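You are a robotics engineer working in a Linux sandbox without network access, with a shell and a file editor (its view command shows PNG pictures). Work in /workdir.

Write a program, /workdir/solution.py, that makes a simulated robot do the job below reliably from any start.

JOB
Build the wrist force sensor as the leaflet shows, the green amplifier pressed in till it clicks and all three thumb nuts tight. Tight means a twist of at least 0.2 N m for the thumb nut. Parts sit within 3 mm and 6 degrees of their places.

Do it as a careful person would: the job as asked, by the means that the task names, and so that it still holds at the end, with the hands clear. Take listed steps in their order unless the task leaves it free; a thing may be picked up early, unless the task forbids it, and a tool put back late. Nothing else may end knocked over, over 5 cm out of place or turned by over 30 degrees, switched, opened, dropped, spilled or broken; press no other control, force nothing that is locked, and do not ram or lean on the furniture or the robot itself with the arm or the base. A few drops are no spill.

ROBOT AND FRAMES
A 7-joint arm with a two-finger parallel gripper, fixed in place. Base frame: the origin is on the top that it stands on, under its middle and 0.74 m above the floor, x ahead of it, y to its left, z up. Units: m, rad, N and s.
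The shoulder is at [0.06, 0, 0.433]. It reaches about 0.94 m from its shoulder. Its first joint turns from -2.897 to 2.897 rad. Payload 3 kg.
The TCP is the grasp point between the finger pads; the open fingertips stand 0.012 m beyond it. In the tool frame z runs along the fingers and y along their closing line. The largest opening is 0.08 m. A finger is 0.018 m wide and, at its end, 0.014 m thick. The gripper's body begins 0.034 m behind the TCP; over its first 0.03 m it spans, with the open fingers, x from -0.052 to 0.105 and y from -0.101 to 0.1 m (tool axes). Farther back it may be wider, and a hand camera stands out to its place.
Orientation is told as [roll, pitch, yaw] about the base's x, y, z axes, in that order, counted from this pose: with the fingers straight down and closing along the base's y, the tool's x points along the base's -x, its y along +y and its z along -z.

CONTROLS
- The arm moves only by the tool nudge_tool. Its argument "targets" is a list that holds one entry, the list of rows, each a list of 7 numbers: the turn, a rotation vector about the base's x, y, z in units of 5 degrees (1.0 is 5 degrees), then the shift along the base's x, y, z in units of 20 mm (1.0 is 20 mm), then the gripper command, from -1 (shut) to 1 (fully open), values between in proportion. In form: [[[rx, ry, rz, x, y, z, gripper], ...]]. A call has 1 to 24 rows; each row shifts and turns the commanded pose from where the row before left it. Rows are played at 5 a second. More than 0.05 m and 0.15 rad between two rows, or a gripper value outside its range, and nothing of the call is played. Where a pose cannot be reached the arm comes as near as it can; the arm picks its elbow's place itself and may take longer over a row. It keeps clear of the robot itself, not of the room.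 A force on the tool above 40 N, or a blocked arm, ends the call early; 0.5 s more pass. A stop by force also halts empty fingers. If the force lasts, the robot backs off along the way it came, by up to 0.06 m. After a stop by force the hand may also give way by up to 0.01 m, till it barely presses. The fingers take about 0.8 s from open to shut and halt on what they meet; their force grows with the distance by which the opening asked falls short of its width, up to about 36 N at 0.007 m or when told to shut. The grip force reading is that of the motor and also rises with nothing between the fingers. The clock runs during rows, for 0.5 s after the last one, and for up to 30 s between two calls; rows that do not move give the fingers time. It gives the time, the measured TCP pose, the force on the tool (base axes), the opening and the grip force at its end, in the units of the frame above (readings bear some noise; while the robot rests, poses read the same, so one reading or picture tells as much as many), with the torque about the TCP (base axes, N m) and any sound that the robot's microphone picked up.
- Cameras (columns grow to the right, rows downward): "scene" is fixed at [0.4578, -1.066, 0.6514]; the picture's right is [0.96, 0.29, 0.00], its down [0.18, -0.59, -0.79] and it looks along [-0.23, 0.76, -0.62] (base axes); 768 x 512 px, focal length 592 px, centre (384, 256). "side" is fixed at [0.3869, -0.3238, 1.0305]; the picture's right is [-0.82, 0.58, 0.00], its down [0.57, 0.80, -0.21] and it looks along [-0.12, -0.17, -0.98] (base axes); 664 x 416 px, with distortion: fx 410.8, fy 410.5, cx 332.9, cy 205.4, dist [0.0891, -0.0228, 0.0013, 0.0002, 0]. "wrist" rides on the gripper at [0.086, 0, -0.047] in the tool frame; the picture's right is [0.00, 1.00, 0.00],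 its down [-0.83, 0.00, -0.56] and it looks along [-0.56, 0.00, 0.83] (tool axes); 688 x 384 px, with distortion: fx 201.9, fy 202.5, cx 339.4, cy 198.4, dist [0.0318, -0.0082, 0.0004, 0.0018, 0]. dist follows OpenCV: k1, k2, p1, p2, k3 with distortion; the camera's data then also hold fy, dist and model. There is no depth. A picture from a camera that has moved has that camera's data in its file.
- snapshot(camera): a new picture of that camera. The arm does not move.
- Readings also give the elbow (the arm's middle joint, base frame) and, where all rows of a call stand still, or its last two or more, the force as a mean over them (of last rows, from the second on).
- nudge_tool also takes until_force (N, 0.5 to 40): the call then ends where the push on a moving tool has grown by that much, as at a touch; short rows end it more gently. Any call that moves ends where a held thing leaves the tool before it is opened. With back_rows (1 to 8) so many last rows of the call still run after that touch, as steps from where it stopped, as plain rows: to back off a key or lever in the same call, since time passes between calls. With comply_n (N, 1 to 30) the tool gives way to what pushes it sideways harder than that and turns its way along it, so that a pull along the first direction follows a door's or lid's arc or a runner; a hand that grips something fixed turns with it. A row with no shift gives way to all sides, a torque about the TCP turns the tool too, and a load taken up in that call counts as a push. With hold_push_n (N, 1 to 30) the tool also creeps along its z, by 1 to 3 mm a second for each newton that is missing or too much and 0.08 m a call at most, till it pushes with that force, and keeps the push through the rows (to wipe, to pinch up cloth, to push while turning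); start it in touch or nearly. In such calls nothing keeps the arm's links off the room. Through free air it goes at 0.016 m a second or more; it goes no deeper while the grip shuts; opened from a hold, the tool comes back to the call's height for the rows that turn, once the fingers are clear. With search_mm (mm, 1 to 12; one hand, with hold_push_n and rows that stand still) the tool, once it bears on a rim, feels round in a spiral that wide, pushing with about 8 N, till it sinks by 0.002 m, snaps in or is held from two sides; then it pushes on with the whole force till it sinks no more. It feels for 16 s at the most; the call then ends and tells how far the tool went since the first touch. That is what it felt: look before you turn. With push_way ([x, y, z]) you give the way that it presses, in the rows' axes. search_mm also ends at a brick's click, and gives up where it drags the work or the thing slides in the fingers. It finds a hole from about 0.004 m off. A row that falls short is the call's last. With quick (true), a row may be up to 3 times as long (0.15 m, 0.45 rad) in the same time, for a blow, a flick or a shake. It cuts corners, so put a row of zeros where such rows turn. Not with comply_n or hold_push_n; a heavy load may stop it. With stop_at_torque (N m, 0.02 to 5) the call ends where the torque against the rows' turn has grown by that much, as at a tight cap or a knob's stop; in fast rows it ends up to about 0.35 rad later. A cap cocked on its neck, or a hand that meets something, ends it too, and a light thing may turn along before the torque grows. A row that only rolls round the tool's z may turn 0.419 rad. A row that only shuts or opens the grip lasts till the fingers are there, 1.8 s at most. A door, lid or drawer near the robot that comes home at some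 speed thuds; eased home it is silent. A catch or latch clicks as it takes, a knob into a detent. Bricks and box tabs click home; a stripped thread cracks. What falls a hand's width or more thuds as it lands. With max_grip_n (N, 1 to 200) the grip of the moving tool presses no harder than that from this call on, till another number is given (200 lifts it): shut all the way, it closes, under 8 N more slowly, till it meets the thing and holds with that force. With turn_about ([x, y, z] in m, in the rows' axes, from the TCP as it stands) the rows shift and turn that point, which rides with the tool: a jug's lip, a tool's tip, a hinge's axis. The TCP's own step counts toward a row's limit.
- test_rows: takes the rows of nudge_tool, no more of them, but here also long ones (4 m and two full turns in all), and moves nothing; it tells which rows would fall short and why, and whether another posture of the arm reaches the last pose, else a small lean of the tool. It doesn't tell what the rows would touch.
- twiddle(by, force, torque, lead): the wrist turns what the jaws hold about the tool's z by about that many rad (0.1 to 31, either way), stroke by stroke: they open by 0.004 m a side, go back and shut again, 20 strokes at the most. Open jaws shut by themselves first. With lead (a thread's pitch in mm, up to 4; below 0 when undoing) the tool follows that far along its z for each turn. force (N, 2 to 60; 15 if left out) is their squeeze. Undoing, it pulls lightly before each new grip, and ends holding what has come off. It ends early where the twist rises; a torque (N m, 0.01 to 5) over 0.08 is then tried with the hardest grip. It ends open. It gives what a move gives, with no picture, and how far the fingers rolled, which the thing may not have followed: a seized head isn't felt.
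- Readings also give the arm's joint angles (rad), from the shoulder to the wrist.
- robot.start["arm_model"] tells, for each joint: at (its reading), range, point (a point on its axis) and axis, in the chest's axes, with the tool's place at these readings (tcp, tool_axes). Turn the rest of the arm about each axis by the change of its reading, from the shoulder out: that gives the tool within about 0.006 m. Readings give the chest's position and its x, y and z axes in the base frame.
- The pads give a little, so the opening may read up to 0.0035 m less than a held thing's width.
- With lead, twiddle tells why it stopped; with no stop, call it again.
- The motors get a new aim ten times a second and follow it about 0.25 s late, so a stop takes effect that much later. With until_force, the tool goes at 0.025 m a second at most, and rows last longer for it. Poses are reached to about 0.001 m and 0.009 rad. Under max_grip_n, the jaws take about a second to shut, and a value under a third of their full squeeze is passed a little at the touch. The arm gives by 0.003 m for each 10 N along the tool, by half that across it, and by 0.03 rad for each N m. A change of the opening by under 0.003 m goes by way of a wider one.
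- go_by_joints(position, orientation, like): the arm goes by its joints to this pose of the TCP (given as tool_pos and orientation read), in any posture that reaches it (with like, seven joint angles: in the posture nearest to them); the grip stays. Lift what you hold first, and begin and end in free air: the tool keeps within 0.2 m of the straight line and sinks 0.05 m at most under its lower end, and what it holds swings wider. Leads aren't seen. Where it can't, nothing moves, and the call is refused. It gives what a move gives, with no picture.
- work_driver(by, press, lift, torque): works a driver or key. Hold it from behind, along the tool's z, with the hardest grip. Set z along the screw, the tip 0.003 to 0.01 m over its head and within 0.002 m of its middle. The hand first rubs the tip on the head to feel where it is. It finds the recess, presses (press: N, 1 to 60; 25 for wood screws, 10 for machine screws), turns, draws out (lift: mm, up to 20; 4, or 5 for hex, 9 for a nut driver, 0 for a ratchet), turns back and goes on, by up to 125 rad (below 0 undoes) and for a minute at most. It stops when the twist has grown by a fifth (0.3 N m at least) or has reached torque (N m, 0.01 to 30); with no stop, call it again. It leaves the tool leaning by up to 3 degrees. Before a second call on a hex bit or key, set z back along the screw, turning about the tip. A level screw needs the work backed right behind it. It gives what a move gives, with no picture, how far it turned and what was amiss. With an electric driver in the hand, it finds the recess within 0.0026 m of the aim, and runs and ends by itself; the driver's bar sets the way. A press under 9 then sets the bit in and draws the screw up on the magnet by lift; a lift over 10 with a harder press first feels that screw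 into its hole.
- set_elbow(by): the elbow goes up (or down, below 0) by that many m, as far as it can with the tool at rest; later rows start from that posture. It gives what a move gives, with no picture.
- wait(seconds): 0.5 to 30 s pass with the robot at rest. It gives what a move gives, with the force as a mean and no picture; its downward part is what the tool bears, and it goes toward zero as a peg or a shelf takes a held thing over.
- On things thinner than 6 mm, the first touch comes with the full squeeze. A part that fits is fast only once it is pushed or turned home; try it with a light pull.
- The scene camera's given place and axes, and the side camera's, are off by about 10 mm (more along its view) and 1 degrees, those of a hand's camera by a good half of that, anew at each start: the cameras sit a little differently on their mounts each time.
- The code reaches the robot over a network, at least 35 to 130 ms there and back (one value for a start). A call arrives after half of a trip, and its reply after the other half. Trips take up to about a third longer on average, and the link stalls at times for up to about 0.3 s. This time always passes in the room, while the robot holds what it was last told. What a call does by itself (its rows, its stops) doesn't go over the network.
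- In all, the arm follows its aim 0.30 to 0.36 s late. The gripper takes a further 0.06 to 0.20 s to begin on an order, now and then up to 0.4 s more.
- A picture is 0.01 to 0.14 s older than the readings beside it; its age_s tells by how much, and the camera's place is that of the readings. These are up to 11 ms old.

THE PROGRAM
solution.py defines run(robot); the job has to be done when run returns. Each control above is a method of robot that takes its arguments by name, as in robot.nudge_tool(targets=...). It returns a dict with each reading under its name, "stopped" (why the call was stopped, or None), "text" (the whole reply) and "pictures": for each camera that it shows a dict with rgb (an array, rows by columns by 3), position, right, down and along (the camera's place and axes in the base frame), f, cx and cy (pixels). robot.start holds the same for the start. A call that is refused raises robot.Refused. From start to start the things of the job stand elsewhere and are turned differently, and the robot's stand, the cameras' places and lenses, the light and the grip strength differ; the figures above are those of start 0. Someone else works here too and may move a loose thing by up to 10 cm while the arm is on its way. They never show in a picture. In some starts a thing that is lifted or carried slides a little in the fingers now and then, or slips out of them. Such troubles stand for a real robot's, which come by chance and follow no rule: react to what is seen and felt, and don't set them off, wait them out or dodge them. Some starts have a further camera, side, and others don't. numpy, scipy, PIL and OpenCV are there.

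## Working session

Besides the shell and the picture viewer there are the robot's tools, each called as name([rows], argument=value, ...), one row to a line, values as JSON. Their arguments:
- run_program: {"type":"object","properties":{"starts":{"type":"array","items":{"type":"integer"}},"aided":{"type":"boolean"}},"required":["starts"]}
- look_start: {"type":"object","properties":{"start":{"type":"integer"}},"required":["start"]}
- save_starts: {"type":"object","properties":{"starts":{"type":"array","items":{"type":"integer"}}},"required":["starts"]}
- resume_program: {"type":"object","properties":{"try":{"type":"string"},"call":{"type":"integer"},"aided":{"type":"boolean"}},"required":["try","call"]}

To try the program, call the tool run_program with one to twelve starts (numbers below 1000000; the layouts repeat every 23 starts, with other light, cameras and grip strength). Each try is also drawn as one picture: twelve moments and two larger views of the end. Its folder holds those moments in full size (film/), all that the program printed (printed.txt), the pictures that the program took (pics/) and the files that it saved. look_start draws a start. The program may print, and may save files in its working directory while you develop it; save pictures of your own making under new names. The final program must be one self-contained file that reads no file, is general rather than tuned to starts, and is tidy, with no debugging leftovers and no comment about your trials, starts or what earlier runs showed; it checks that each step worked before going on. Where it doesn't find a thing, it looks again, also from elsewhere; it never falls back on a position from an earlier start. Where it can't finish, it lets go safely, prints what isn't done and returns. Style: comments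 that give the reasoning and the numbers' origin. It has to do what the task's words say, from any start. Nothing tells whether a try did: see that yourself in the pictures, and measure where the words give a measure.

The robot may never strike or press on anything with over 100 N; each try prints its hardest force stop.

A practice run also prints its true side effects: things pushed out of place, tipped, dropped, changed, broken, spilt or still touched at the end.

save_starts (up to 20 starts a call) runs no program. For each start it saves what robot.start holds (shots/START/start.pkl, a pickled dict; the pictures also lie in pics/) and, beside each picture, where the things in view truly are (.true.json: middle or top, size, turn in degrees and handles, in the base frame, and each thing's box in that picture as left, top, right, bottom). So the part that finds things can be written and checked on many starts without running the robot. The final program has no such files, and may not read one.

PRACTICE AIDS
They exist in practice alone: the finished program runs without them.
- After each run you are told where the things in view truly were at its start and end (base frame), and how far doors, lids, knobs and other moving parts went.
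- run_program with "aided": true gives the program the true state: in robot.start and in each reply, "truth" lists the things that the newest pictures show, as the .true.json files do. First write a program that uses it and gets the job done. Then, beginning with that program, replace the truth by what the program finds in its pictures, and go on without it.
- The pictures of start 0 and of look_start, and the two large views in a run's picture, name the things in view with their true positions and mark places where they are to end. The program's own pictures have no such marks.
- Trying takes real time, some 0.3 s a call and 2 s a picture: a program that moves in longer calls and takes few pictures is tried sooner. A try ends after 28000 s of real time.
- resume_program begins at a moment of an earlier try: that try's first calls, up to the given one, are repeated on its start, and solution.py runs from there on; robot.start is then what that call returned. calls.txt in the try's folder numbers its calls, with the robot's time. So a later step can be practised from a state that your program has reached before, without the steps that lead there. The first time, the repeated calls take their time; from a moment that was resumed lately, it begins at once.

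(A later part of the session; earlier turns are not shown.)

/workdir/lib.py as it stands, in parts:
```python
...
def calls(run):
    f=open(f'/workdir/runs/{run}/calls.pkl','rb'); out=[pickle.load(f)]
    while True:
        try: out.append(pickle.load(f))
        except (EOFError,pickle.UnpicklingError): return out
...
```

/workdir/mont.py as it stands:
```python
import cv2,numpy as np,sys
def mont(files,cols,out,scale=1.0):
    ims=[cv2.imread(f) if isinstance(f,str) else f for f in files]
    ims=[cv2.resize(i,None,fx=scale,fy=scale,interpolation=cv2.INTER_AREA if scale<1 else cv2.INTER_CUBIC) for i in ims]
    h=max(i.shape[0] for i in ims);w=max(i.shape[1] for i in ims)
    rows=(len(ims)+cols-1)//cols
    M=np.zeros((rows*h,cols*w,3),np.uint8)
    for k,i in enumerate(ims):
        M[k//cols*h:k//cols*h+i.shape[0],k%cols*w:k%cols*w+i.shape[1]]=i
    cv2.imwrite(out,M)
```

```bash
cd /workdir && cat src/70_build.py dev.py lib.py mk.sh t14.py
```

```text
# ---------------------------------------------------------------- the work

SURVEY_Z = 0.31   # clears the leaflet, the tallest thing on the bench
TOUCH = 5         # N; a guarded move ends at this push, well above the 0.5 N of noise


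@dataclass
class Held:
    """A part in the fingers: its foot's middle from the TCP, and its yaw, both counted from the hand's yaw."""
    kind: Kind
    offset: np.ndarray
    yaw: float
    width: float


def spun(yaw):
    return Rotation.from_euler("z", yaw).as_matrix()


class Builder:
    def __init__(self, robot):
        self.robot = robot
        self.arm = Arm(robot)
        self.mount = np.zeros(6)
        self.bench = None

    def look(self):
        """A picture from the hand. It may be older than the pose given with it, so the arm rests first."""
        arm = self.arm
        arm.call("wait", seconds=0.5)
        picture = self.robot.snapshot(camera="wrist")["pictures"]["wrist"]
        return View(picture, self.mount, arm.at + arm.axes @ (11 * MM, 0, TIP + 2 * MM))

    def go(self, p, yaw, *later):
        """Takes the upright hand to p, in a posture that also reaches the later places."""
        axes = attitude(yaw)
        joints = self.arm.kinematics.posture((p, *later), axes)
        return joints is not None and self.arm.travel(p, axes, joints)

    def look_round(self, xy, z, asides):
        """Four views, a quarter turn apart, each from a little to one side."""
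        views = []
        bearing = polar(xy)[1]
        turns = np.array([-90, 0, 90, 180]) * DEG
        for turn, aside in zip(turns if self.arm.joints[6] > -0.8 else turns[::-1], asides):
            place = gate(point(xy + aside * heading(bearing + turn + 90 * DEG), z))
            if self.go(point(place, z), bearing + turn):
                views.append(self.look())
        return views

    def survey(self):
        arm = self.arm
        arm.move(point(arm.aim, max(arm.aim[2], SURVEY_Z)))
        guesses = [g for name, picture in self.robot.start["pictures"].items() if name != "wrist"
                   for g in flange_guesses(View(picture))]
        guess = max(guesses, key=lambda g: g[0])[1]
        high = self.look_round(guess, SURVEY_Z, [0.08] * 4)
        centre, _, _ = calibrate(high, guess)
        low = self.look_round(centre, HOVER_Z + 10 * MM, [0.04, -0.04] * 2)
        centre, yaw, self.mount = calibrate(high + low, centre)
        P('RES flange', np.round(centre * 1000, 2), np.degrees(yaw), np.round(self.mount * 1000, 1))  #DEV
        self.bench = Bench(centre, yaw)
        for view in high + low:
            self.bench.notice(view)
        self.bench.map_clutter(high + low)
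        P('RES parts', [(p.kind.name[-4:], np.round(p.xy * 1000).tolist()) for p in self.bench.parts])  #DEV

    def fetch(self, kind):
        arm, bench = self.arm, self.bench
        part = None
        for _ in range(12):
            options = [p for p in bench.parts if p.kind is kind]
            if not options:
                self.look_round(bench.centre, SURVEY_Z, [0.08])
                for view in self.look_round(bench.centre, SURVEY_Z, [0.08] * 4):
                    bench.notice(view)
                continue
            measured = part in options
            if not measured:
                part = min(options, key=lambda p: apart(p.xy, bench.centre))
            grasp = plan_grasp(bench, arm, part)
            P('RES plan', kind.name, np.round(part.xy * 1000, 1), np.degrees(part.yaw), grasp and (np.degrees([grasp.yaw, grasp.lean]).round(), grasp.opening, round(grasp.cost, 2), grasp.joints.round(1)))  #DEV
            if grasp is None:
                raise Trouble("no grasp")
            there = (np.linalg.norm(grasp.hover - arm.aim) < 0.012 and abs(wrap(grasp.yaw - yaw_and_lean(arm.aim_axes)[0])) < 5 * DEG)
            if measured and there:
                held = self.take(part, grasp)
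                if held:
                    return held
                part = None
                continue
            arm.jaw = grasp.opening / 0.04 - 1
            arm.set_jaw(grasp.opening)
            if not arm.travel(grasp.hover, grasp.axes, grasp.joints):
                raise Trouble("no way")
            view = self.look()
            bench.notice(view)
            near = [p for p in bench.parts if p.kind is kind and apart(p.xy, part.xy) < 0.02]
            part = near[0] if near else None
            if part and not measure(view, part):
                bench.parts.remove(part)
        raise Trouble("cannot take")

    def take(self, part, grasp):
        arm, kind = self.arm, part.kind
        arm.set_jaw(grasp.opening)
        arm.move(grasp.hover, grasp.axes)
        if arm.move(grasp.tcp, step=0.005, until_force=TOUCH):
            turn = spun(yaw_and_lean(arm.axes)[0])
            offset = turn.T @ (point(part.xy, 0) - arm.at)
            P('RES take', np.round(offset * 1000, 2))  #DEV
            self.look()  #DEV
            arm.set_jaw(0)
            offset = turn.T @ (point(part.xy, 0) - arm.at)
            P('RES took', np.round(offset * 1000, 2), arm.width, arm.force)  #DEV
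            offset[1] = grasp.side * RING_WALL
            if abs(arm.width - kind.width + 1 * MM) < 2.5 * MM:
                held = Held(kind, offset, part.yaw - yaw_and_lean(arm.axes)[0], arm.width)
                self.bench.parts.remove(part)
                arm.shift(4 * MM * UP, step=0.002)
                arm.move(grasp.hover, step=0.015)
                self.look()  #DEV
                return held
            arm.set_jaw(grasp.opening)
        arm.move(grasp.hover)
        return None

    def place(self, held, xy, yaws):
        arm, kind = self.arm, held.kind
        now = yaw_and_lean(arm.aim_axes)[0] - polar(arm.aim)[1]
        for yaw in sorted(yaws, key=lambda yaw: abs(wrap(yaw - polar(xy)[1] - 45 * DEG))):
            seat = point(xy, kind.seat) - spun(yaw) @ held.offset
            if self.go(point(seat, TRAVEL_Z), yaw, seat):
                break
        else:
            raise Trouble("no way to place")
        self.look()  #DEV
        entry = seat + (kind.entry - kind.seat + 2.5 * MM) * UP
        arm.move(entry, step=0.005, until_force=TOUCH)
        arm.settle(entry)
        P('RES entry', kind.name, np.round((arm.at - seat) * 1000, 2))  #DEV
        self.look()  #DEV
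        for _ in range(3):
            arm.move(point(arm.aim, seat[2] - 3 * MM), step=0.002, until_force=TOUCH)
            P('RES down', np.round((arm.at - seat) * 1000, 2), arm.force, arm.reading['torque'], arm.heard)  #DEV
            if arm.at[2] - seat[2] < 1.5 * MM or kind is NUT:
                break
        self.look()  #DEV
        if kind is NUT:
            for _ in range(4):
                arm.call("twiddle", by=20.0, force=15, torque=0.35, lead=1.25)
                P('RES twiddle', np.round((arm.at - seat) * 1000, 2), arm.reading['stopped'], arm.reading['text'].split('\n')[0])  #DEV
                if arm.reading['stopped']: break
            arm.aim, arm.aim_axes = arm.at, arm.axes
        arm.set_jaw(kind.width + 6 * MM)
        arm.move(point(arm.aim, TRAVEL_Z), step=0.015)
        self.bench.built += tubes(kind, xy, kind.seat)
        self.look()  #DEV

    def build(self):
        self.survey()
        bench = self.bench
        halves = np.array([0, np.pi])
        self.place(self.fetch(AMPLIFIER), bench.centre, bench.yaw + halves)
        for kind in (CELL, CAP):
            for i in range(3):
                self.place(self.fetch(kind), bench.pocket(i), bench.yaw + THIRDS[i] + 60 * DEG + halves)
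        held = self.fetch(RING)
        self.place(held, bench.centre, bench.yaw + np.add.outer(THIRDS, np.array([-28, 28]) * DEG).ravel() + np.sign(held.offset[1]) * 90 * DEG)
        held = self.fetch(PLATE)
        self.place(held, bench.centre, bench.yaw + THIRDS - held.yaw)
        for kind in (BUSH, NUT):
            for i in range(3):
                self.place(self.fetch(kind), bench.stud(i), bench.yaw + THIRDS[i] + halves)


def run(robot):
    robot = _Rec(robot)  #DEV
    try:
        Builder(robot).build()
    except Trouble as trouble:
        print("Not done:", trouble)


# ---- DEV
import pickle as _pk, time as _time
_T0 = _time.time()
_OUT = open('out.txt', 'w')
def P(*x): print(*x, file=_OUT, flush=True)
_STD = ('time','tool_pos','orientation','ft_force','torque','gripper_width','finger_force','joint angles','elbow','chest position','chest axes',"joints allow a turn about the tool's z of",'stops so far','mean force')
class _Rec:
    def __init__(s, robot): s._r = robot; s.start = robot.start; s.Refused = robot.Refused; s.log = []; s.f = open('calls.pkl', 'wb'); _pk.dump(robot.start, s.f); s.n = 0
    def __getattr__(s, name):
        fn = getattr(s._r, name)
        def call(**kw):
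            s.n += 1
            try: r = fn(**kw)
            except s.Refused as e:
                P(' #%d' % s.n, name, 'REFUSED', e); _pk.dump((name, kw, e.args), s.f); raise
            _pk.dump((name, kw, r), s.f); s.f.flush()
            if 'tool_pos' in r:
                ex = [l for l in r['text'].split('\n') if l.split(':')[0] not in _STD and 'changed by as much' not in l]
                P(' #%d' % s.n, name[:5], r['time'], '(%d)' % (_time.time() - _T0), np.round(np.array(r['tool_pos']) * 1000, 1).tolist(), np.round(np.degrees(r['orientation']), 1).tolist(), 'F', r.get('mean force', r['ft_force']), 'w', round(r['gripper_width'] * 1000, 1), 'q', np.round(r['joint angles'], 1).tolist(), 'STOP' if r['stopped'] else '', *ex)
            elif name != 'snapshot': P(' #%d' % s.n, name, r['text'])
            else: P(' #%d' % s.n, 'snap', kw['camera'])
            return r
        return call
import glob,pickle,json,time,sys
exec(''.join(open(f).read() for f in sorted(glob.glob('/workdir/src/*.py'))))
from mont import mont
P=print
def start(i): return pickle.load(open(f'/workdir/shots/{i}/start.pkl','rb'))
def calls(run):
    f=open(f'/workdir/runs/{run}/calls.pkl','rb'); out=[pickle.load(f)]
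    while True:
        try: out.append(pickle.load(f))
        except (EOFError,pickle.UnpicklingError): return out
def bgr(v): return np.ascontiguousarray(v.rgb[:,:,::-1]).astype(np.uint8)
FLT={i:(0.235,-0.395) for i in range(23)}; FLT.update({2:(.395,.235),19:(.395,.235),18:(.345,.285),6:(.395,.185),4:(.355,-.285),9:(.355,-.285),21:(.355,-.285)})
def snaps(run):
    out=[]; last=None
    for c in calls(run)[1:]:
        if c[0]=='snapshot': out.append((c[2]['pictures'][c[1]['camera']],last,c[2].get('truth')))
        elif isinstance(c[2],dict) and 'tool_pos' in c[2]: last=c[2]
    return out
cd /workdir; cat src/*.py dev.py > solution.py; python -m pyflakes solution.py 2>/dev/null; python -m py_compile solution.py
from lib import *
S=snaps('014_start31')
def pose(r): return np.array(r['tool_pos']),Rotation.from_euler("xyz", r["orientation"]).as_matrix() @ FINGERS_DOWN
def V(i,m=np.zeros(6)):
    p,r,t=S[i]; at,ax=pose(r)
    return View(p,m,at+ax@(11*MM,0,TIP+2*MM))
m=np.array([5.66695578,-7.13067041,0.37045858,-11.92646281,-7.14590477,-4.44807733])/1000
def outline_in_hand(view,part,swell=0):
    kind=part.kind; top=kind.height/2
    front=bearing((0,0),part.axes.T@(view.place-part.middle))
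    if kind is PLATE:
        o=[circle((0,0),kind.radius,top,ANY,front+np.linspace(25,100,14)*DEG*s) for s in (1,-1)]
        o+=[circle(STUD_CIRCLE*heading(t),BORE_R,top,BRIGHT_OUTSIDE)[::2] for t in THIRDS if abs(wrap(t-front))<100*DEG]
        o+=[circle((0,0),3.7*MM,BOSS_Z-top,BRIGHT_OUTSIDE)[::3]]
    else:
        o=[circle((0,0),kind.radius,-top,ANY,front+np.linspace(-40,40,14)*DEG), circle((0,0),2*RING_WALL-kind.radius,top,ANY,front+np.linspace(-60,60,14)*DEG),
           circle((0,0),2*RING_WALL-kind.radius,-top,ANY,front+np.pi+np.linspace(-50,50,14)*DEG)]
    o=np.concatenate(o); o[:,:3]=part.middle+o[:,:3]@part.axes.T; o[:,3]+=part.yaw
    return o
ims=[]
for kind,i0,ids in ((PLATE,64,(66,67,68)),(RING,57,(59,60,61))):
    v=V(i0,m); p=measure(v,standing(kind,(0.115,-0.56) if kind is PLATE else (0.347,-0.572))); print(p.middle,np.degrees(p.yaw))
    at,ax=pose(S[i0+1][1]); held=p.moved(-ax.T@at,ax.T); held.middle[1]=RING_WALL if kind is RING else 0; print(held.middle)
    for i in ids:
        v=V(i,m); at,ax=pose(S[i][1])
        def slid(x):
            h=Part(kind,held.middle,held.axes@Rotation.from_euler('z',x[3]).as_matrix())
            return h.moved(np.array([x[0],0,x[1]]),Rotation.from_euler('y',x[2]).as_matrix())
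        for g in ([0,0,0,0],[2*MM,3*MM,3*DEG,5*DEG]):
            x,sh=fit([v],lambda x,v: outline_in_hand(v,slid(x).moved(at,ax)),g,[2*MM,2*MM,3*DEG,6*DEG],(12,6,3,2))
            print(i,np.round(x[:2]*1000,2),np.degrees(x[2:]).round(2),round(sh,2))
        im=cv2.resize(bgr(v),None,fx=2,fy=2)
        for u in v.project(outline_in_hand(v,held.moved(at,ax))[:,:3]): cv2.circle(im,tuple((u*2+0.5).astype(int)),2,(0,0,255),-1)
        ims.append(im[200:,300:1300])
mont([ims[1],ims[4]],1,'v/a.png')
```

```bash
cd /workdir && ls runs runs/014_start31 runs/014_start31/film start0 start0/pics shots/19 shots/19/pics; grep RES runs/014_start31/out.txt | head -120 | cut -c1-220
```

```text
runs:
003_start1
004_start0
005_start0
006_start0
007_start0
008_start0
009_start19
010_start19
011_start8
012_start1
012_start14
012_start19
012_start21
012_start4
012_start6
013_start8
014_start31
015_start0
015_start1
015_start10
015_start11
015_start12
015_start13
015_start3
015_start4
015_start5
015_start7
015_start8
015_start9
016_start1
016_start10
016_start12
016_start3
016_start4
016_start5
016_start8
016_start9

runs/014_start31:
calls.pkl
calls.txt
film
film.png
out.txt
pics
printed.txt
solution.py

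runs/014_start31/film:
00_0s.png
01_39s.png
02_78s.png
03_129s.png
04_181s.png
05_253s.png
06_349s.png
07_484s.png
08_688s.png
09_932s.png
10_1136s.png
11_1353s.png

shots/19:
pics
start.pkl

shots/19/pics:
000_scene.json
000_scene.png
000_scene.true.json
000_side.json
000_side.png
000_side.true.json
000_wrist.json
000_wrist.png
000_wrist.true.json

start0:
pics

start0/pics:
000_scene.json
000_scene.png
000_side.json
000_side.png
000_wrist.json
000_wrist.png
RES flange [ 235.66 -394.34] 0.15495186709814382 [  5.7  -7.1   0.4 -11.9  -7.2  -4.4]
RES parts [('late', [114.0, -562.0]), ('fier', [252.0, -561.0]), ('ring', [347.0, -572.0]), ('cell', [336.0, -168.0]), (' cap', [296.0, -96.0]), (' nut', [390.0, -307.0]), (' nut', [355.0, -398.0]), ('cell', [386.0, -244
RES plan amplifier [ 252.2 -560.8] 0.0 (array([180.,   0.]), np.float64(0.031), np.float64(0.44), array([-1.2,  0.6, -0. ,  2. , -0. ,  0.5,  1.9]))
RES plan amplifier [ 251.2 -560.9] 89.60409921310303 (array([180.,   0.]), np.float64(0.031), np.float64(0.0), array([-1.2,  0.6, -0. ,  2. , -0. ,  0.5,  1.9]))
RES take [  0.36   0.18 -19.2 ]
RES took [  0.16   0.38 -19.1 ] 0.0212 [ 0.18  0.15 -0.23]
RES entry amplifier [-0.3   0.04  5.8 ]
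RES down [-0.5  -0.26  3.4 ] [-3.1 -3.4 -1.9] [-0.03, -0.16, -0.04] heard: snap
RES down [-0.5  -0.26  3.4 ] [-2.7 -2.8  0.5] [-0.02, 0.0, -0.01] heard: snap
RES down [-0.6  -0.26  3.4 ] [-3.  -1.7  1.2] [-0.05, -0.12, -0.01] heard: snap
RES plan load cell [ 189.9 -226.5] 0.0 (array([345.,   0.]), np.float64(0.018000000000000002), np.float64(0.43), array([-0.8,  0.4, -0.4,  2.7, -2.4, -0.2,  1.5]))
RES plan load cell [ 189.2 -227. ] 0.0 (array([345.,   0.]), np.float64(0.018000000000000002), np.float64(0.0), array([-0.8,  0.4, -0.4,  2.7, -2.4, -0.2,  1.5]))
RES take [  0.58   0.05 -30.2 ]
RES took [  0.41   0.31 -30.9 ] 0.0065 [-0.07  0.19  0.94]
RES entry load cell [-0.17 -0.26  7.9 ]
RES down [ 0.03 -0.56  1.4 ] [ 0.8 -0.1  1. ] [0.01, -0.01, 0.0] heard: snap
RES plan load cell [ 386.4 -243.9] 0.0 (array([60.,  0.]), np.float64(0.018000000000000002), np.float64(0.4), array([-0.6,  0.3,  0. ,  2.7,  0. ,  0.2, -1.7]))
RES plan load cell [ 384.9 -244.8] 0.0 (array([60.,  0.]), np.float64(0.018000000000000002), np.float64(0.0), array([-0.6,  0.3,  0. ,  2.7,  0. ,  0.2, -1.7]))
RES take [  0.53  -0.09 -30.1 ]
RES took [  0.48  -0.   -30.3 ] 0.0066 [ 0.18 -0.16  0.44]
RES entry load cell [-0.57  0.65  8.5 ]
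RES down [0.43 0.15 0.1 ] [-0.3 -0.4  0.8] [0.0, 0.0, -0.02] heard: snap
RES plan load cell [ 334.6 -167.8] 0.0 (array([0., 0.]), np.float64(0.018000000000000002), np.float64(0.4), array([-0.5,  0.2,  0. ,  2.8,  0. ,  0.1, -0.5]))
RES plan load cell [ 333.8 -168.6] 0.0 (array([0., 0.]), np.float64(0.018000000000000002), np.float64(0.0), array([-0.6,  0.2,  0. ,  2.8,  0. ,  0.1, -0.6]))
RES take [ -0.45   0.15 -29.6 ]
RES took [ -0.05  -0.05 -30.8 ] 0.0064 [-0.51  0.41  2.99]
RES entry load cell [-0.07 -0.05  8.  ]
RES down [ 0.23 -0.65  0.5 ] [ 1.3 -0.6  0.4] [0.0, 0.0, -0.01] heard: snap
RES plan load cap [ 342.8 -335.7] 0.0 (array([345.,   0.]), np.float64(0.028000000000000004), np.float64(0.48), array([-0.9,  0.4,  0. ,  2.6, -0. ,  0.2, -0.6]))
RES plan load cap [ 343.4 -335.8] 0.0 (array([345.,   0.]), np.float64(0.028000000000000004), np.float64(0.0), array([-0.9,  0.4,  0. ,  2.6, -0. ,  0.2, -0.6]))
RES take [  0.41  -0.37 -15.4 ]
RES took [  0.31  -0.39 -15.5 ] 0.0168 [-0.03 -0.01  0.02]
RES entry load cap [-0.01 -0.05  9.8 ]
RES down [-0.21  0.85  0.3 ] [0.5 0.4 0.5] [-0.01, 0.0, -0.01] heard: snap
RES plan load cap [ 345.9 -456.4] 0.0 (array([90.,  0.]), np.float64(0.028000000000000004), np.float64(0.45), array([-1. ,  0.5,  0. ,  2.2, -0. ,  0.4, -2.6]))
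RES plan load cap [ 345.7 -457.1] 0.0 (array([90.,  0.]), np.float64(0.028000000000000004), np.float64(0.0), array([-1. ,  0.5,  0. ,  2.2, -0. ,  0.4, -2.6]))
RES take [ -0.77  -0.51 -15.  ]
RES took [ -0.67  -0.41 -15.  ] 0.017 [ 0.05 -0.06 -0.15]
RES entry load cap [-0.13  0.44  9.3 ]
RES down [-0.53  0.04  0.5 ] [ 0.2 -0.3 -0.5] [0.01, 0.01, -0.01] heard: snap
RES plan load cap [294.7 -98.3] 0.0 (array([0., 0.]), np.float64(0.028000000000000004), np.float64(0.4), array([-0.6,  0.3,  0.4,  2.7,  2.4, -0.2, -2.6]))
RES plan load cap [295.1 -99.4] 6.658977545840754e-19 (array([0., 0.]), np.float64(0.028000000000000004), np.float64(0.0), array([-0.6,  0.3,  0.4,  2.7,  2.4, -0.2, -2.6]))
RES take [  0.39  -0.67 -15.3 ]
RES took [  0.49  -0.57 -15.4 ] 0.0165 [0.   0.15 0.22]
RES entry load cap [-0.1   0.28  9.1 ]
RES down [-0.1  -0.02  0.7 ] [-0.4  0.2  0.4] [-0.01, 0.0, 0.0] heard: snap
RES plan housing ring [ 347.2 -572.3] 0.0 (array([300.,   0.]), np.float64(0.0143), np.float64(0.4), array([-1.2,  0.7, -0. ,  1.8, -0. ,  0.6, -0.1]))
RES plan housing ring [ 346.9 -571.4] 0.0 (array([300.,   0.]), np.float64(0.0143), np.float64(0.0), array([-1.2,  0.7, -0. ,  1.8, -0. ,  0.6, -0.1]))
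RES take [  0.47  56.89 -32.7 ]
RES took [  0.52  56.97 -32.9 ] 0.0048 [-0.11 -0.11  0.27]
RES entry housing ring [ 0.03 -0.4   8.9 ]
RES down [ 0.53 -0.4  -0.1 ] [-1.6 -1.7  2.5] [-0.03, -0.14, 0.03] heard: snap
RES plan tool plate [ 113.9 -561.8] 0.0 (array([310.,   0.]), np.float64(0.0394), np.float64(0.48), array([-1.5,  0.6, -0. ,  2.1, -0. ,  0.4, -0.6]))
RES plan tool plate [ 115.  -559.6] 115.02487368545562 (array([305.,   0.]), np.float64(0.0394), np.float64(0.01), array([-1.5,  0.6,  0. ,  2.1, -0. ,  0.4, -0.5]))
RES take [ -0.06   0.27 -22.  ]
RES took [  0.05   0.07 -22.  ] 0.0283 [-0.25  0.14  0.42]
RES entry tool plate [ 0.17  0.5  34.3 ]
RES down [-0.83  0.    0.5 ] [ 0.1 -0.6 -1.6] [-0.02, 0.0, 0.01] heard: snap
RES plan preload bush [ 141.4 -330.6] 0.0 (array([285.,   0.]), np.float64(0.03), np.float64(1.5), array([-1.3,  0.2,  0. ,  2.8, -0. ,  0.1, -0. ]))
RES plan preload bush [ 142.2 -330.7] 1.916667809261216e-18 (array([285.,   0.]), np.float64(0.03), np.float64(1.2), array([-1.3,  0.2,  0. ,  2.8, -0. ,  0.1, -0. ]))
RES take [  0.05  -0.16 -16.5 ]
RES took [  0.15  -0.18 -16.5 ] 0.0186 [-0.2   0.16  0.15]
RES entry preload bush [-0.41 -0.17 28.4 ]
RES down [-0.71 -0.37  0.4 ] [0.4 0.  0.5] [-0.01, 0.02, -0.01] heard: snap
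RES plan preload bush [ 419.3 -377.5] 0.0 (array([0., 0.]), np.float64(0.03), np.float64(0.4), array([-0.8,  0.5,  0. ,  2.3, -0. ,  0.4, -0.8]))
RES plan preload bush [ 417.7 -376.7] 0.0 (array([0., 0.]), np.float64(0.03), np.float64(0.0), array([-0.8,  0.5,  0. ,  2.3, -0. ,  0.4, -0.8]))
RES take [ -0.58  -0.44 -16.3 ]
RES took [ -0.68  -0.44 -16.4 ] 0.0188 [0.03 0.13 0.01]
RES entry preload bush [ 0.2  -0.48 27.4 ]
RES down [-0.1  -0.58  0.4 ] [0.1 0.  0.7] [-0.03, 0.01, -0.02] heard: snap
RES plan preload bush [ 122.7 -247.5] 0.0 (array([300.,   0.]), np.float64(0.03), np.float64(0.4), array([-1.5,  0.3,  0.4,  2.7,  2.4, -0.2, -2.5]))
RES plan preload bush [ 122.9 -248.1] 0.0 (array([300.,   0.]), np.float64(0.03), np.float64(0.0), array([-1.5,  0.3,  0.4,  2.7,  2.4, -0.2, -2.5]))
RES take [  0.6   -0.36 -17.3 ]
RES took [  0.73  -0.32 -17.3 ] 0.018 [ 0.06 -0.24  0.34]
RES entry preload bush [-0.09  0.71 27.9 ]
RES down [-0.39  0.01  0.1 ] [0.1 0.5 1.3] [0.01, 0.05, 0.0] heard: snap
RES plan thumb nut [ 353.2 -396.4] 0.0 (array([135.,   0.]), np.float64(0.036000000000000004), np.float64(1.47), array([-0.9,  0.4,  0. ,  2.4, -0. ,  0.3, -3.3]))
RES plan thumb nut [ 356.1 -398.7] 0.0 (array([135.,   0.]), np.float64(0.036000000000000004), np.float64(0.0), array([-0.9,  0.4,  0. ,  2.4, -0. ,  0.3, -3.3]))
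RES take [  0.15  -0.12 -16.  ]
RES took [ -0.06  -0.05 -16.  ] 0.025 [-0.23  0.1   0.41]
RES entry thumb nut [-0.02 -0.27 12.6 ]
RES down [-0.52 -0.27  8.3 ] [-0.7  0.3 -0.1] [0.0, 0.0, 0.03] heard: snap
RES twiddle [-0.32 -0.37  4.1 ] None time: 688.3
RES twiddle [-0.32 -0.27  2.3 ] None time: 754.1
RES twiddle [-0.12 -0.07  0.2 ] None time: 816.1
RES twiddle [ 0.98 -0.07  0.8 ] None time: 884.0
RES plan thumb nut [ 387.7 -306.8] 0.0 (array([150.,   0.]), np.float64(0.036000000000000004), np.float64(0.41), array([-0.8,  0.4,  0. ,  2.5, -0. ,  0.2, -3.4]))
RES plan thumb nut [ 390.9 -307.6] 0.0 (array([150.,   0.]), np.float64(0.036000000000000004), np.float64(0.0), array([-0.7,  0.4,  0. ,  2.5, -0. ,  0.2, -3.4]))
RES take [  0.44   0.6  -17.3 ]
RES took [  0.49   0.51 -17.4 ] 0.0247 [-0.06  0.08  0.22]
RES entry thumb nut [ 0.28 -0.69 13.  ]
RES down [ 0.58 -0.09  8.1 ] [ 0.8 -1.2 -2.3] [-0.03, 0.04, 0.01] heard: snap
RES twiddle [ 0.88 -0.49  4.3 ] None time: 1000.3
RES twiddle [ 0.88 -0.49  0.3 ] None time: 1066.2
RES twiddle [ 0.98  0.01 -0.7 ] it turns too hard, or the strokes slip, at about 0.29 N m time: 1136.4
RES plan thumb nut [377.3 -20.9] 0.0 (array([0., 0.]), np.float64(0.036000000000000004), np.float64(3.15), array([-0.1,  0.2,  0. ,  2.8,  0. ,  0.1, -0.1]))
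RES plan thumb nut [377.9 -22. ] 0.0 (array([0., 0.]), np.float64(0.036000000000000004), np.float64(2.68), array([-0.1,  0.2,  0. ,  2.8,  0. ,  0.1, -0.1]))
RES take [ -0.25  -0.13 -16.6 ]
RES took [ -0.25  -0.33 -16.4 ] 0.0252 [ 0.03 -0.27  0.07]
RES entry thumb nut [-0.38  0.15 12.6 ]
RES down [ 0.22 -0.05  7.4 ] [-1.1  0.3  0.9] [-0.05, -0.01, -0.03] heard: snap
RES twiddle [ 0.72 -0.15  3.6 ] None time: 1243.8
RES twiddle [ 0.32 -0.05  1.8 ] None time: 1309.3
RES twiddle [0.32 0.35 1.1 ] the twist at the wrist rose to the torque asked for time: 1348.6
```

View /workdir/start0/pics/000_scene.png

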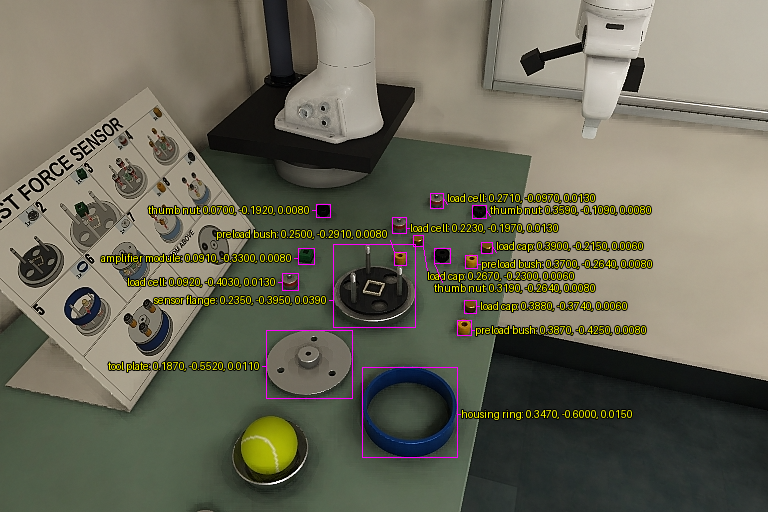

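```bash
cd /workdir && cat slipstat.py | head -40; python slipstat.py 2>&1 | tail -40 | cut -c1-200; python - <<'E'
from lib import *
C=calls('014_start31')
print(max(c[2].get('finger_force',0) for c in C[1:] if isinstance(c[2],dict)))
for n,c in enumerate(C[1:],1):
    if c[0]=='twiddle': print(n,c[2]['time'],c[2]['text'].replace('\n',' | ')[-420:]); 
E
tail -5 runs/014_start31/calls.txt; cat runs/014_start31/printed.txt | head -30
```

```text
import sys,re,glob,numpy as np
for f in sorted(glob.glob(f'/workdir/runs/{sys.argv[1]}_*/out.txt')):
    L=[l.strip() for l in open(f) if l.startswith('RES')]; n=0; ref={}
    print('==',f.split('/')[-2])
    for l in L:
        if 'DROP' in l or 'LANDED' in l or 'moved' in l or 'unseen' in l: print('  ',n,l[4:]); continue
        m=re.search(r'rel \[(.*?)\] tilt (\S+) yaw (\S+) w (\S+) ff (\S+)',l); v=np.array(m[1].split(),float)
        if 'gripped' in l: prev=(v,float(m[2]),float(m[3]))
        else:
            n+=1
            if np.abs(v-prev[0]).max()>1.6 or abs(float(m[2])-prev[1])>2 or abs(float(m[3])-prev[2])>4: print('  ',n,prev,l[4:120])
    print('   picks',n)
Traceback (most recent call last):
  File "/workdir/slipstat.py", line 2, in <module>
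    for f in sorted(glob.glob(f'/workdir/runs/{sys.argv[1]}_*/out.txt')):
                                               ~~~~~~~~^^^
IndexError: list index out of range
34.7
459 688.3  | orientation: [-0.004, 0.01, 2.622] | ft_force: [0.4, -0.4, -0.2] | mean force: [0.22, -0.13, 0.15] | torque: [0.0, 0.01, 0.02] | gripper_width: 0.0407 | finger_force: 0.0 | joint angles: [-0.325, 0.663, -0.564, 2.382, 1.138, 0.379, 1.77] | elbow: [0.2825, -0.122, 0.6399] | chest position: [-0.0002, -0.0, 0.4329] | chest axes: [[1.0, 0.0, 0.0], [0.0, 1.0, 0.0], [0.0, 0.0, 1.0]] | fingers rolled: 19.373 | strokes: 7
460 754.1  orientation: [0.002, 0.007, 2.616] | ft_force: [-0.2, -0.5, 0.3] | mean force: [-0.06, 0.07, -0.08] | torque: [0.01, 0.01, 0.03] | gripper_width: 0.0398 | finger_force: 0.0 | joint angles: [-0.298, 0.682, -0.583, 2.375, 1.159, 0.387, 1.768] | elbow: [0.287, -0.118, 0.6346] | chest position: [-0.0002, -0.0, 0.4329] | chest axes: [[1.0, 0.0, 0.0], [0.0, 1.0, 0.0], [0.0, 0.0, 1.0]] | fingers rolled: 15.708 | strokes: 6
461 816.1 rientation: [0.007, -0.011, -2.543] | ft_force: [-0.9, 0.7, 1.3] | mean force: [0.06, 0.25, -0.15] | torque: [-0.02, -0.01, 0.01] | gripper_width: 0.0389 | finger_force: 0.0 | joint angles: [-0.492, 0.618, -0.403, 2.402, 0.963, 0.265, 0.771] | elbow: [0.2589, -0.145, 0.6461] | chest position: [-0.0002, -0.0, 0.4329] | chest axes: [[1.0, 0.0, 0.0], [0.0, 1.0, 0.0], [0.0, 0.0, 1.0]] | fingers rolled: 8.308 | strokes: 6
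462 884.0  | orientation: [0.009, 0.002, 2.691] | ft_force: [0.1, -0.4, -0.3] | mean force: [0.13, 0.53, 0.08] | torque: [0.03, 0.03, 0.01] | gripper_width: 0.0406 | finger_force: 0.0 | joint angles: [-0.298, 0.686, -0.578, 2.374, 1.152, 0.38, 1.707] | elbow: [0.289, -0.1163, 0.6351] | chest position: [-0.0002, -0.0, 0.4329] | chest axes: [[1.0, 0.0, 0.0], [0.0, 1.0, 0.0], [0.0, 0.0, 1.0]] | fingers rolled: 16.755 | strokes: 6
496 1000.3 | orientation: [-0.007, 0.014, 2.458] | ft_force: [-1.0, -0.8, -0.7] | mean force: [0.29, -0.19, 0.37] | torque: [0.0, 0.03, 0.0] | gripper_width: 0.0389 | finger_force: 0.1 | joint angles: [-0.515, 0.546, -0.417, 2.545, 1.237, 0.236, 1.724] | elbow: [0.2452, -0.1392, 0.6609] | chest position: [-0.0002, -0.0, 0.4329] | chest axes: [[1.0, 0.0, 0.0], [0.0, 1.0, 0.0], [0.0, 0.0, 1.0]] | fingers rolled: 18.5 | strokes: 7
497 1066.2  orientation: [0.003, 0.011, 2.459] | ft_force: [0.3, 1.1, -0.5] | mean force: [-0.01, -0.16, 0.01] | torque: [-0.01, 0.0, 0.03] | gripper_width: 0.0389 | finger_force: 0.1 | joint angles: [-0.435, 0.586, -0.48, 2.529, 1.309, 0.265, 1.682] | elbow: [0.2591, -0.1337, 0.6543] | chest position: [-0.0002, -0.0, 0.4329] | chest axes: [[1.0, 0.0, 0.0], [0.0, 1.0, 0.0], [0.0, 0.0, 1.0]] | fingers rolled: 15.708 | strokes: 6
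498 1136.4 force: [0.09, 0.05, -0.05] | torque: [-0.02, -0.03, -0.01] | gripper_width: 0.0396 | finger_force: 0.0 | joint angles: [-0.888, 0.504, -0.087, 2.594, 0.906, 0.049, -0.599] | elbow: [0.1966, -0.1782, 0.6691] | chest position: [-0.0002, -0.0, 0.4329] | chest axes: [[1.0, 0.0, 0.0], [0.0, 1.0, 0.0], [0.0, 0.0, 1.0]] | fingers rolled: 9.564 | strokes: 7 | stopped: it turns too hard, or the strokes slip, at about 0.29 N m
530 1243.8 ientation: [-0.009, -0.005, 3.053] | ft_force: [0.1, -0.2, -0.8] | mean force: [-0.01, -0.12, 0.07] | torque: [0.03, -0.01, 0.02] | gripper_width: 0.0396 | finger_force: 0.1 | joint angles: [-0.476, 0.679, -0.578, 2.36, 1.08, 0.401, 1.236] | elbow: [0.2645, -0.1562, 0.6358] | chest position: [-0.0002, -0.0, 0.4329] | chest axes: [[1.0, 0.0, 0.0], [0.0, 1.0, 0.0], [0.0, 0.0, 1.0]] | fingers rolled: 20.001 | strokes: 7
531 1309.3 orientation: [-0.019, -0.016, 2.533] | ft_force: [0.2, -0.5, 0.4] | mean force: [0.26, 0.02, 0.04] | torque: [0.0, -0.03, 0.01] | gripper_width: 0.0406 | finger_force: 0.0 | joint angles: [-0.422, 0.712, -0.634, 2.344, 1.121, 0.459, 1.735] | elbow: [0.2756, -0.1487, 0.6311] | chest position: [-0.0002, -0.0, 0.4329] | chest axes: [[1.0, 0.0, 0.0], [0.0, 1.0, 0.0], [0.0, 0.0, 1.0]] | fingers rolled: 16.232 | strokes: 6
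532 1348.6 2] | mean force: [-0.09, -0.06, 0.08] | torque: [-0.02, 0.02, 0.02] | gripper_width: 0.0401 | finger_force: 0.1 | joint angles: [-0.632, 0.63, -0.44, 2.374, 0.939, 0.328, 0.572] | elbow: [0.2383, -0.1742, 0.6453] | chest position: [-0.0002, -0.0, 0.4329] | chest axes: [[1.0, 0.0, 0.0], [0.0, 1.0, 0.0], [0.0, 0.0, 1.0]] | fingers rolled: 4.957 | strokes: 4 | stopped: the twist at the wrist rose to the torque asked for
532 1348.6 s twiddle
533 1350.0 s nudge_tool
534 1351.5 s nudge_tool
535 1352.6 s wait
536 1352.8 s snapshot
```

```bash
cd /workdir && python slipstat.py 015 | cut -c1-170; python slipstat.py 016 | cut -c1-170; cat probe_slip.py; sed -n '440,460p' runs/014_start31/calls.txt
```

```text
== 015_start0
== 016_start1
   picks 0
== 016_start10
   1 (array([-0.8, -0.7, 26.7]), 0.0, -163.0) carried6 load cap t 25.1 rel [ 0.2 -0.8 44.6] tilt 0 yaw -163 w 0.1 ff 26.3 at [0.055, -0.309, 0.006] [0.0, 0.012]
   3 DROP 200 load cap 9.5 [  54. -308.   50.] [  55. -309.   15.]
   3 LANDED load cap t 79.0 rel [ 45.9  -1.2 128.4] tilt 0 yaw -164 w 30.2 ff 0.0 at [0.007, -0.309, 0.006] [0.0, 0.012]
   6 (array([0.7, 0.4, 7.8]), 0.0, -156.0) carried6 preload bush t 133.4 rel [ 0.6 -0.1  9.6] tilt 0 yaw -156 w 18.3 ff 7.1 at [0.379, -0.293, 0.041] [0.034, 0
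   picks 7
== 016_start12
   11 (array([-0.3,  0.3,  7. ]), 0.0, -115.0) carried200 preload bush t 208.5 rel [-0.2  0.1  8.3] tilt 3 yaw -106 w 18.6 ff 29.2 at [0.082, -0.307, 0.044] [0.035
   12 (array([-0.3,  0.3,  7. ]), 0.0, -115.0) carried6 preload bush t 224.8 rel [-1.4 -0.4  9.5] tilt 0 yaw -106 w 18.9 ff 7.9 at [0.083, -0.309, 0.042] [0.035, 0
   20 DROP 200 load cell 3.6 [ 419. -222.   65.] [ 367. -280.   30.]
   20 LANDED load cell t 405.4 rel [ 38.7 -43.9 121.8] tilt 0 yaw -77 w 30.0 ff 0.2 at [0.38, -0.265, 0.013] [0.0, 0.025]
   picks 20
== 016_start3
   15 (array([ 0.5, -0.2,  7.8]), 0.0, -8.0) carried200 preload bush t 290.8 rel [ 0.4 -0.   9.4] tilt 0 yaw -8 w 19.2 ff 22.4 at [0.352, -0.434, 0.042] [0.035, 
   28 (array([-0.3, -0.5,  8.9]), 0.0, 177.0) carried6 thumb nut t 547.4 rel [-1.6  0.6 10.6] tilt 0 yaw 176 w 25.6 ff 6.4 at [0.423, -0.238, 0.044] [0.036, 0.052
   29 (array([ 47.2, -86.5,  15.1]), 0.0, -18.0) carried200 load cell t 578.9 rel [ 46.7 -85.4  53.6] tilt 0 yaw -18 w 0.1 ff 16.8 at [0.349, -0.217, 0.013] [0.0, 0.
   30 (array([ 46.3, -84.9,  16.8]), 0.0, -18.0) carried6 load cell t 595.3 rel [ 46.1 -85.7  51.9] tilt 0 yaw -18 w 0.0 ff 0.0 at [0.349, -0.217, 0.013] [0.0, 0.025
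   31 (array([ 46.3, -84.9,  16.8]), 0.0, -18.0) carried200 load cell t 611.2 rel [ 47.7 -84.9  50.7] tilt 0 yaw -18 w 0.2 ff 16.4 at [0.349, -0.217, 0.013] [0.0, 0.
   32 (array([ 46.3, -84.9,  16.8]), 0.0, -18.0) carried6 load cell t 627.6 rel [ 47.1 -85.7  52.2] tilt 0 yaw -18 w 0.0 ff 0.1 at [0.349, -0.217, 0.013] [0.0, 0.025
   picks 36
== 016_start4
   4 (array([-0.7,  0.3, 12.6]), 0.0, 0.0) carried200 amplifier t 77.7 rel [-0.   0.6 14.3] tilt 0 yaw 0 w 20.7 ff 43.4 at [0.318, -0.163, 0.044] [0.036, 0.052
   12 (array([-0.1, -0.4,  7.5]), 0.0, 179.0) carried200 preload bush t 238.0 rel [-0.2  0.6  9.4] tilt 0 yaw 179 w 19.0 ff 42.9 at [0.559, -0.271, 0.042] [0.035,
   15 DROP 200 load cell 3.5 [ 686. -190.   65.] [ 654. -264.   30.]
   15 LANDED load cell t 312.1 rel [-12.7 -29.7 121.8] tilt 0 yaw -108 w 29.9 ff 0.0 at [0.672, -0.222, 0.013] [0.0, 0.025]
   24 (array([ 0.7,  0.1, 17.3]), 0.0, 4.0) carried6 load cell t 489.8 rel [ 0.3 -0.4 18.1] tilt 0 yaw 9 w 7.5 ff 5.1 at [0.573, -0.173, 0.045] [0.033, 0.058]
   29 (array([ 0.5, -0.5,  8.5]), 0.0, 48.0) carried200 load cap t 586.8 rel [ 0.1  0.3 12. ] tilt 5 yaw 49 w 16.5 ff 42.3 at [0.363, -0.454, 0.037] [0.03, 0.044
   picks 31
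== 016_start5
   3 (array([-0.5,  0.1, 12.6]), 0.0, 90.0) carried6 amplifier t 58.8 rel [ 0.1  0.4 14.4] tilt 0 yaw 90 w 21.5 ff 7.0 at [0.133, -0.307, 0.043] [0.035, 0.051]
   16 (array([ 2.8,  0.1, 17.6]), 0.0, 153.0) carried200 load cell t 312.9 rel [ 2.3  0.1 18.7] tilt 0 yaw 160 w 6.4 ff 40.9 at [0.083, -0.346, 0.048] [0.035, 0.0
   32 (array([-1.6,  0.4,  8.7]), 0.0, 68.0) carried200 load cap t 626.8 rel [-1.8  0.4 10.6] tilt 0 yaw 69 w 16.3 ff 40.7 at [0.404, -0.204, 0.04] [0.034, 0.046
   picks 32
== 016_start8
   5 DROP 200 load cell 3.6 [ 376. -102.   64.] [ 334. -169.   30.]
   5 LANDED load cell t 117.0 rel [ 13.7  23.8 120.5] tilt 0 yaw -37 w 30.1 ff 0.1 at [0.353, -0.116, 0.013] [0.0, 0.025]
   picks 13
== 016_start9
   1 (array([-13.1,  84.4,  17.8]), 0.0, 178.0) carried200 load cell t 24.3 rel [-14.4  83.4  54. ] tilt 0 yaw 178 w 0.2 ff 29.5 at [0.477, -0.277, 0.013] [0.0, 0.0
   2 (array([-13.2,  84.9,  17.2]), 0.0, 178.0) carried6 load cell t 40.5 rel [-14.6  83.8  52.5] tilt 0 yaw 178 w 0.2 ff 7.6 at [0.477, -0.277, 0.013] [0.0, 0.025]
   3 (array([-13.2,  84.9,  17.2]), 0.0, 178.0) carried200 load cell t 56.5 rel [-12.3  85.2  52.8] tilt 0 yaw 178 w 0.0 ff 32.0 at [0.477, -0.277, 0.013] [0.0, 0.0
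   4 (array([-13.2,  84.9,  17.2]), 0.0, 178.0) carried6 load cell t 73.0 rel [-12.8  83.1  52.9] tilt 0 yaw 178 w 0.0 ff 11.8 at [0.477, -0.277, 0.013] [0.0, 0.025
   11 (array([0.1, 0.5, 7.3]), 0.0, 94.0) carried200 preload bush t 206.9 rel [-0.1  0.1  9.5] tilt 0 yaw 94 w 19.1 ff 41.0 at [0.448, -0.189, 0.043] [0.035, 
   12 (array([0.1, 0.5, 7.3]), 0.0, 94.0) carried6 preload bush t 223.7 rel [0.3 0.2 9.3] tilt 0 yaw 94 w 19.7 ff 4.8 at [0.45, -0.19, 0.043] [0.035, 0.05]
   12 moved load cell
   21 (array([ 0.7, -0.3, 17.8]), 0.0, 116.0) carried200 load cell t 414.9 rel [ 0.8  0.7 18.6] tilt 0 yaw 110 w 6.5 ff 40.6 at [0.59, -0.347, 0.045] [0.032, 0.05
   picks 28

NAMES={'amplifier module':AMPLIFIER,'load cell':CELL,'load cap':CAP,'housing ring':RING,'tool plate':PLATE,'preload bush':BUSH,'thumb nut':NUT}
def things(r):
    T=r['truth']
    return T['things'] if isinstance(T,dict) else T
def run(robot):
    r=_Rec(robot); B=Builder(r); a=B.arm
    g=max((g for c,p in robot.start['pictures'].items() if c!='wrist' for g in flange_guesses(View(p))),key=lambda g:g[0])[1]
    bench=B.bench=Bench(g,0); bench.built=[(g,0,0.075,0.078)]; bench.clutter=np.zeros_like(bench.heights)
    def refresh(T):
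        bench.parts=[Part(NAMES[t['name']],np.array(t['centre'][:2]),yaw=np.radians(t['yaw']-90)) for t in T if t['name'] in NAMES and (t['tilt']<5 or t['tilt']>175) and t['foot_top_z'][0]<0.002]
    def inhand(kind,tag):
        T=things(r.snapshot(camera='wrist')); c=[t for t in T if NAMES.get(t['name']) is kind]
        if not c: P('RES',tag,'unseen'); return
        t=min(c,key=lambda t:np.linalg.norm(np.array(t['centre'])-a.at))
        P('RES',tag,kind.name,'t',a.reading['time'],'rel',np.round(a.axes.T@(np.array(t['centre'])-a.at)*1000,1),'tilt',t['tilt'],'yaw',round(float(wrap(np.radians(t['yaw'])-yaw_and_lean(a.axes)[0])/DEG)),'w',round(a.width*1000,1),'ff',a.reading['finger_force'],'at',t['centre'],t['foot_top_z'])
        return t
    refresh(things(robot.start)); k=int(abs(robot.start['tool_pos'][0])*1e4)%2
    a.move(point(a.aim,0.2))
    for kind in [AMPLIFIER,CELL,CAP,BUSH,CELL,CAP,NUT,CELL,CAP]:
        opts=[p for p in bench.parts if p.kind is kind and 0.3<polar(p.xy)[0] and 0.1<apart(p.xy,bench.centre)<0.3]
        if not opts: continue
        part=opts[k%len(opts)]
        g=plan_grasp(bench,a,part,leans=[0])
        if g is None: continue
        a.set_jaw(g.opening)
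        if not a.travel(g.hover,g.axes,g.joints): continue
        c=[t for t in things(r.snapshot(camera='wrist')) if NAMES.get(t['name']) is kind and apart(t['centre'],part.xy)<0.004]
        if not c: P('RES moved',kind.name); bench.parts.remove(part); continue
        a.move(g.tcp+0.02*UP); a.move(g.tcp,step=0.005,until_force=5)
        for rep in range(4):
            k+=1; grip=(6,200)[k%2]
            def chk():
                if a.width<w-0.003: raise Dropped
            try:
                a.set_jaw(0,max_grip_n=grip); w=a.width; t0=a.reading['time']
                if rep<2: inhand(kind,'gripped%d'%grip)
                up=g.tcp+0.035*UP; d=point(heading(polar(up)[1]+np.pi/2),0)*0.08
                if apart(up+d,bench.centre)<apart(up-d,bench.centre): d=-d
                a.move(up,step=0.01); chk()
                for _ in range(2):
                    a.move(up+d,step=0.015); chk(); a.move(up,step=0.015); chk()
                a.call('wait',seconds=0.5); inhand(kind,'carried%d'%grip)
                a.move(g.tcp+6*MM*UP,step=0.01); chk(); a.move(g.tcp,step=0.003,until_force=4); chk()
                a.set_jaw(g.opening); a.move(g.tcp)
            except Dropped:
                P('RES DROP',grip,kind.name,round(a.reading['time']-t0,1),np.round(a.at*1000),np.round(g.tcp*1000),a.heard[-40:]); a.heard=''
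                a.set_jaw(0.03); a.move(point(a.aim,TRAVEL_Z)); a.call('wait',seconds=2); inhand(kind,'LANDED')
                refresh(things(r.snapshot(camera='scene')))
                break
        a.move(point(a.aim,TRAVEL_Z))
440 595.7 s nudge_tool
441 599.7 s nudge_tool
442 600.8 s wait
443 600.9 s snapshot
444 602.6 s nudge_tool
445 603.8 s nudge_tool
446 605.7 s nudge_tool
447 606.8 s wait
448 606.9 s snapshot
449 608.2 s nudge_tool
450 612.1 s go_by_joints
451 613.2 s wait
452 613.3 s snapshot
453 615.8 s nudge_tool
454 616.9 s wait
455 617.0 s snapshot
456 618.7 s nudge_tool
457 619.8 s wait
458 619.9 s snapshot
459 688.3 s twiddle
460 754.1 s twiddleTraceback (most recent call last):
  File "/workdir/slipstat.py", line 7, in <module>
    m=re.search(r'rel \[(.*?)\] tilt (\S+) yaw (\S+) w (\S+) ff (\S+)',l); v=np.array(m[1].split(),float)
                                                                                      ~^^^
TypeError: 'NoneType' object is not subscriptable
```

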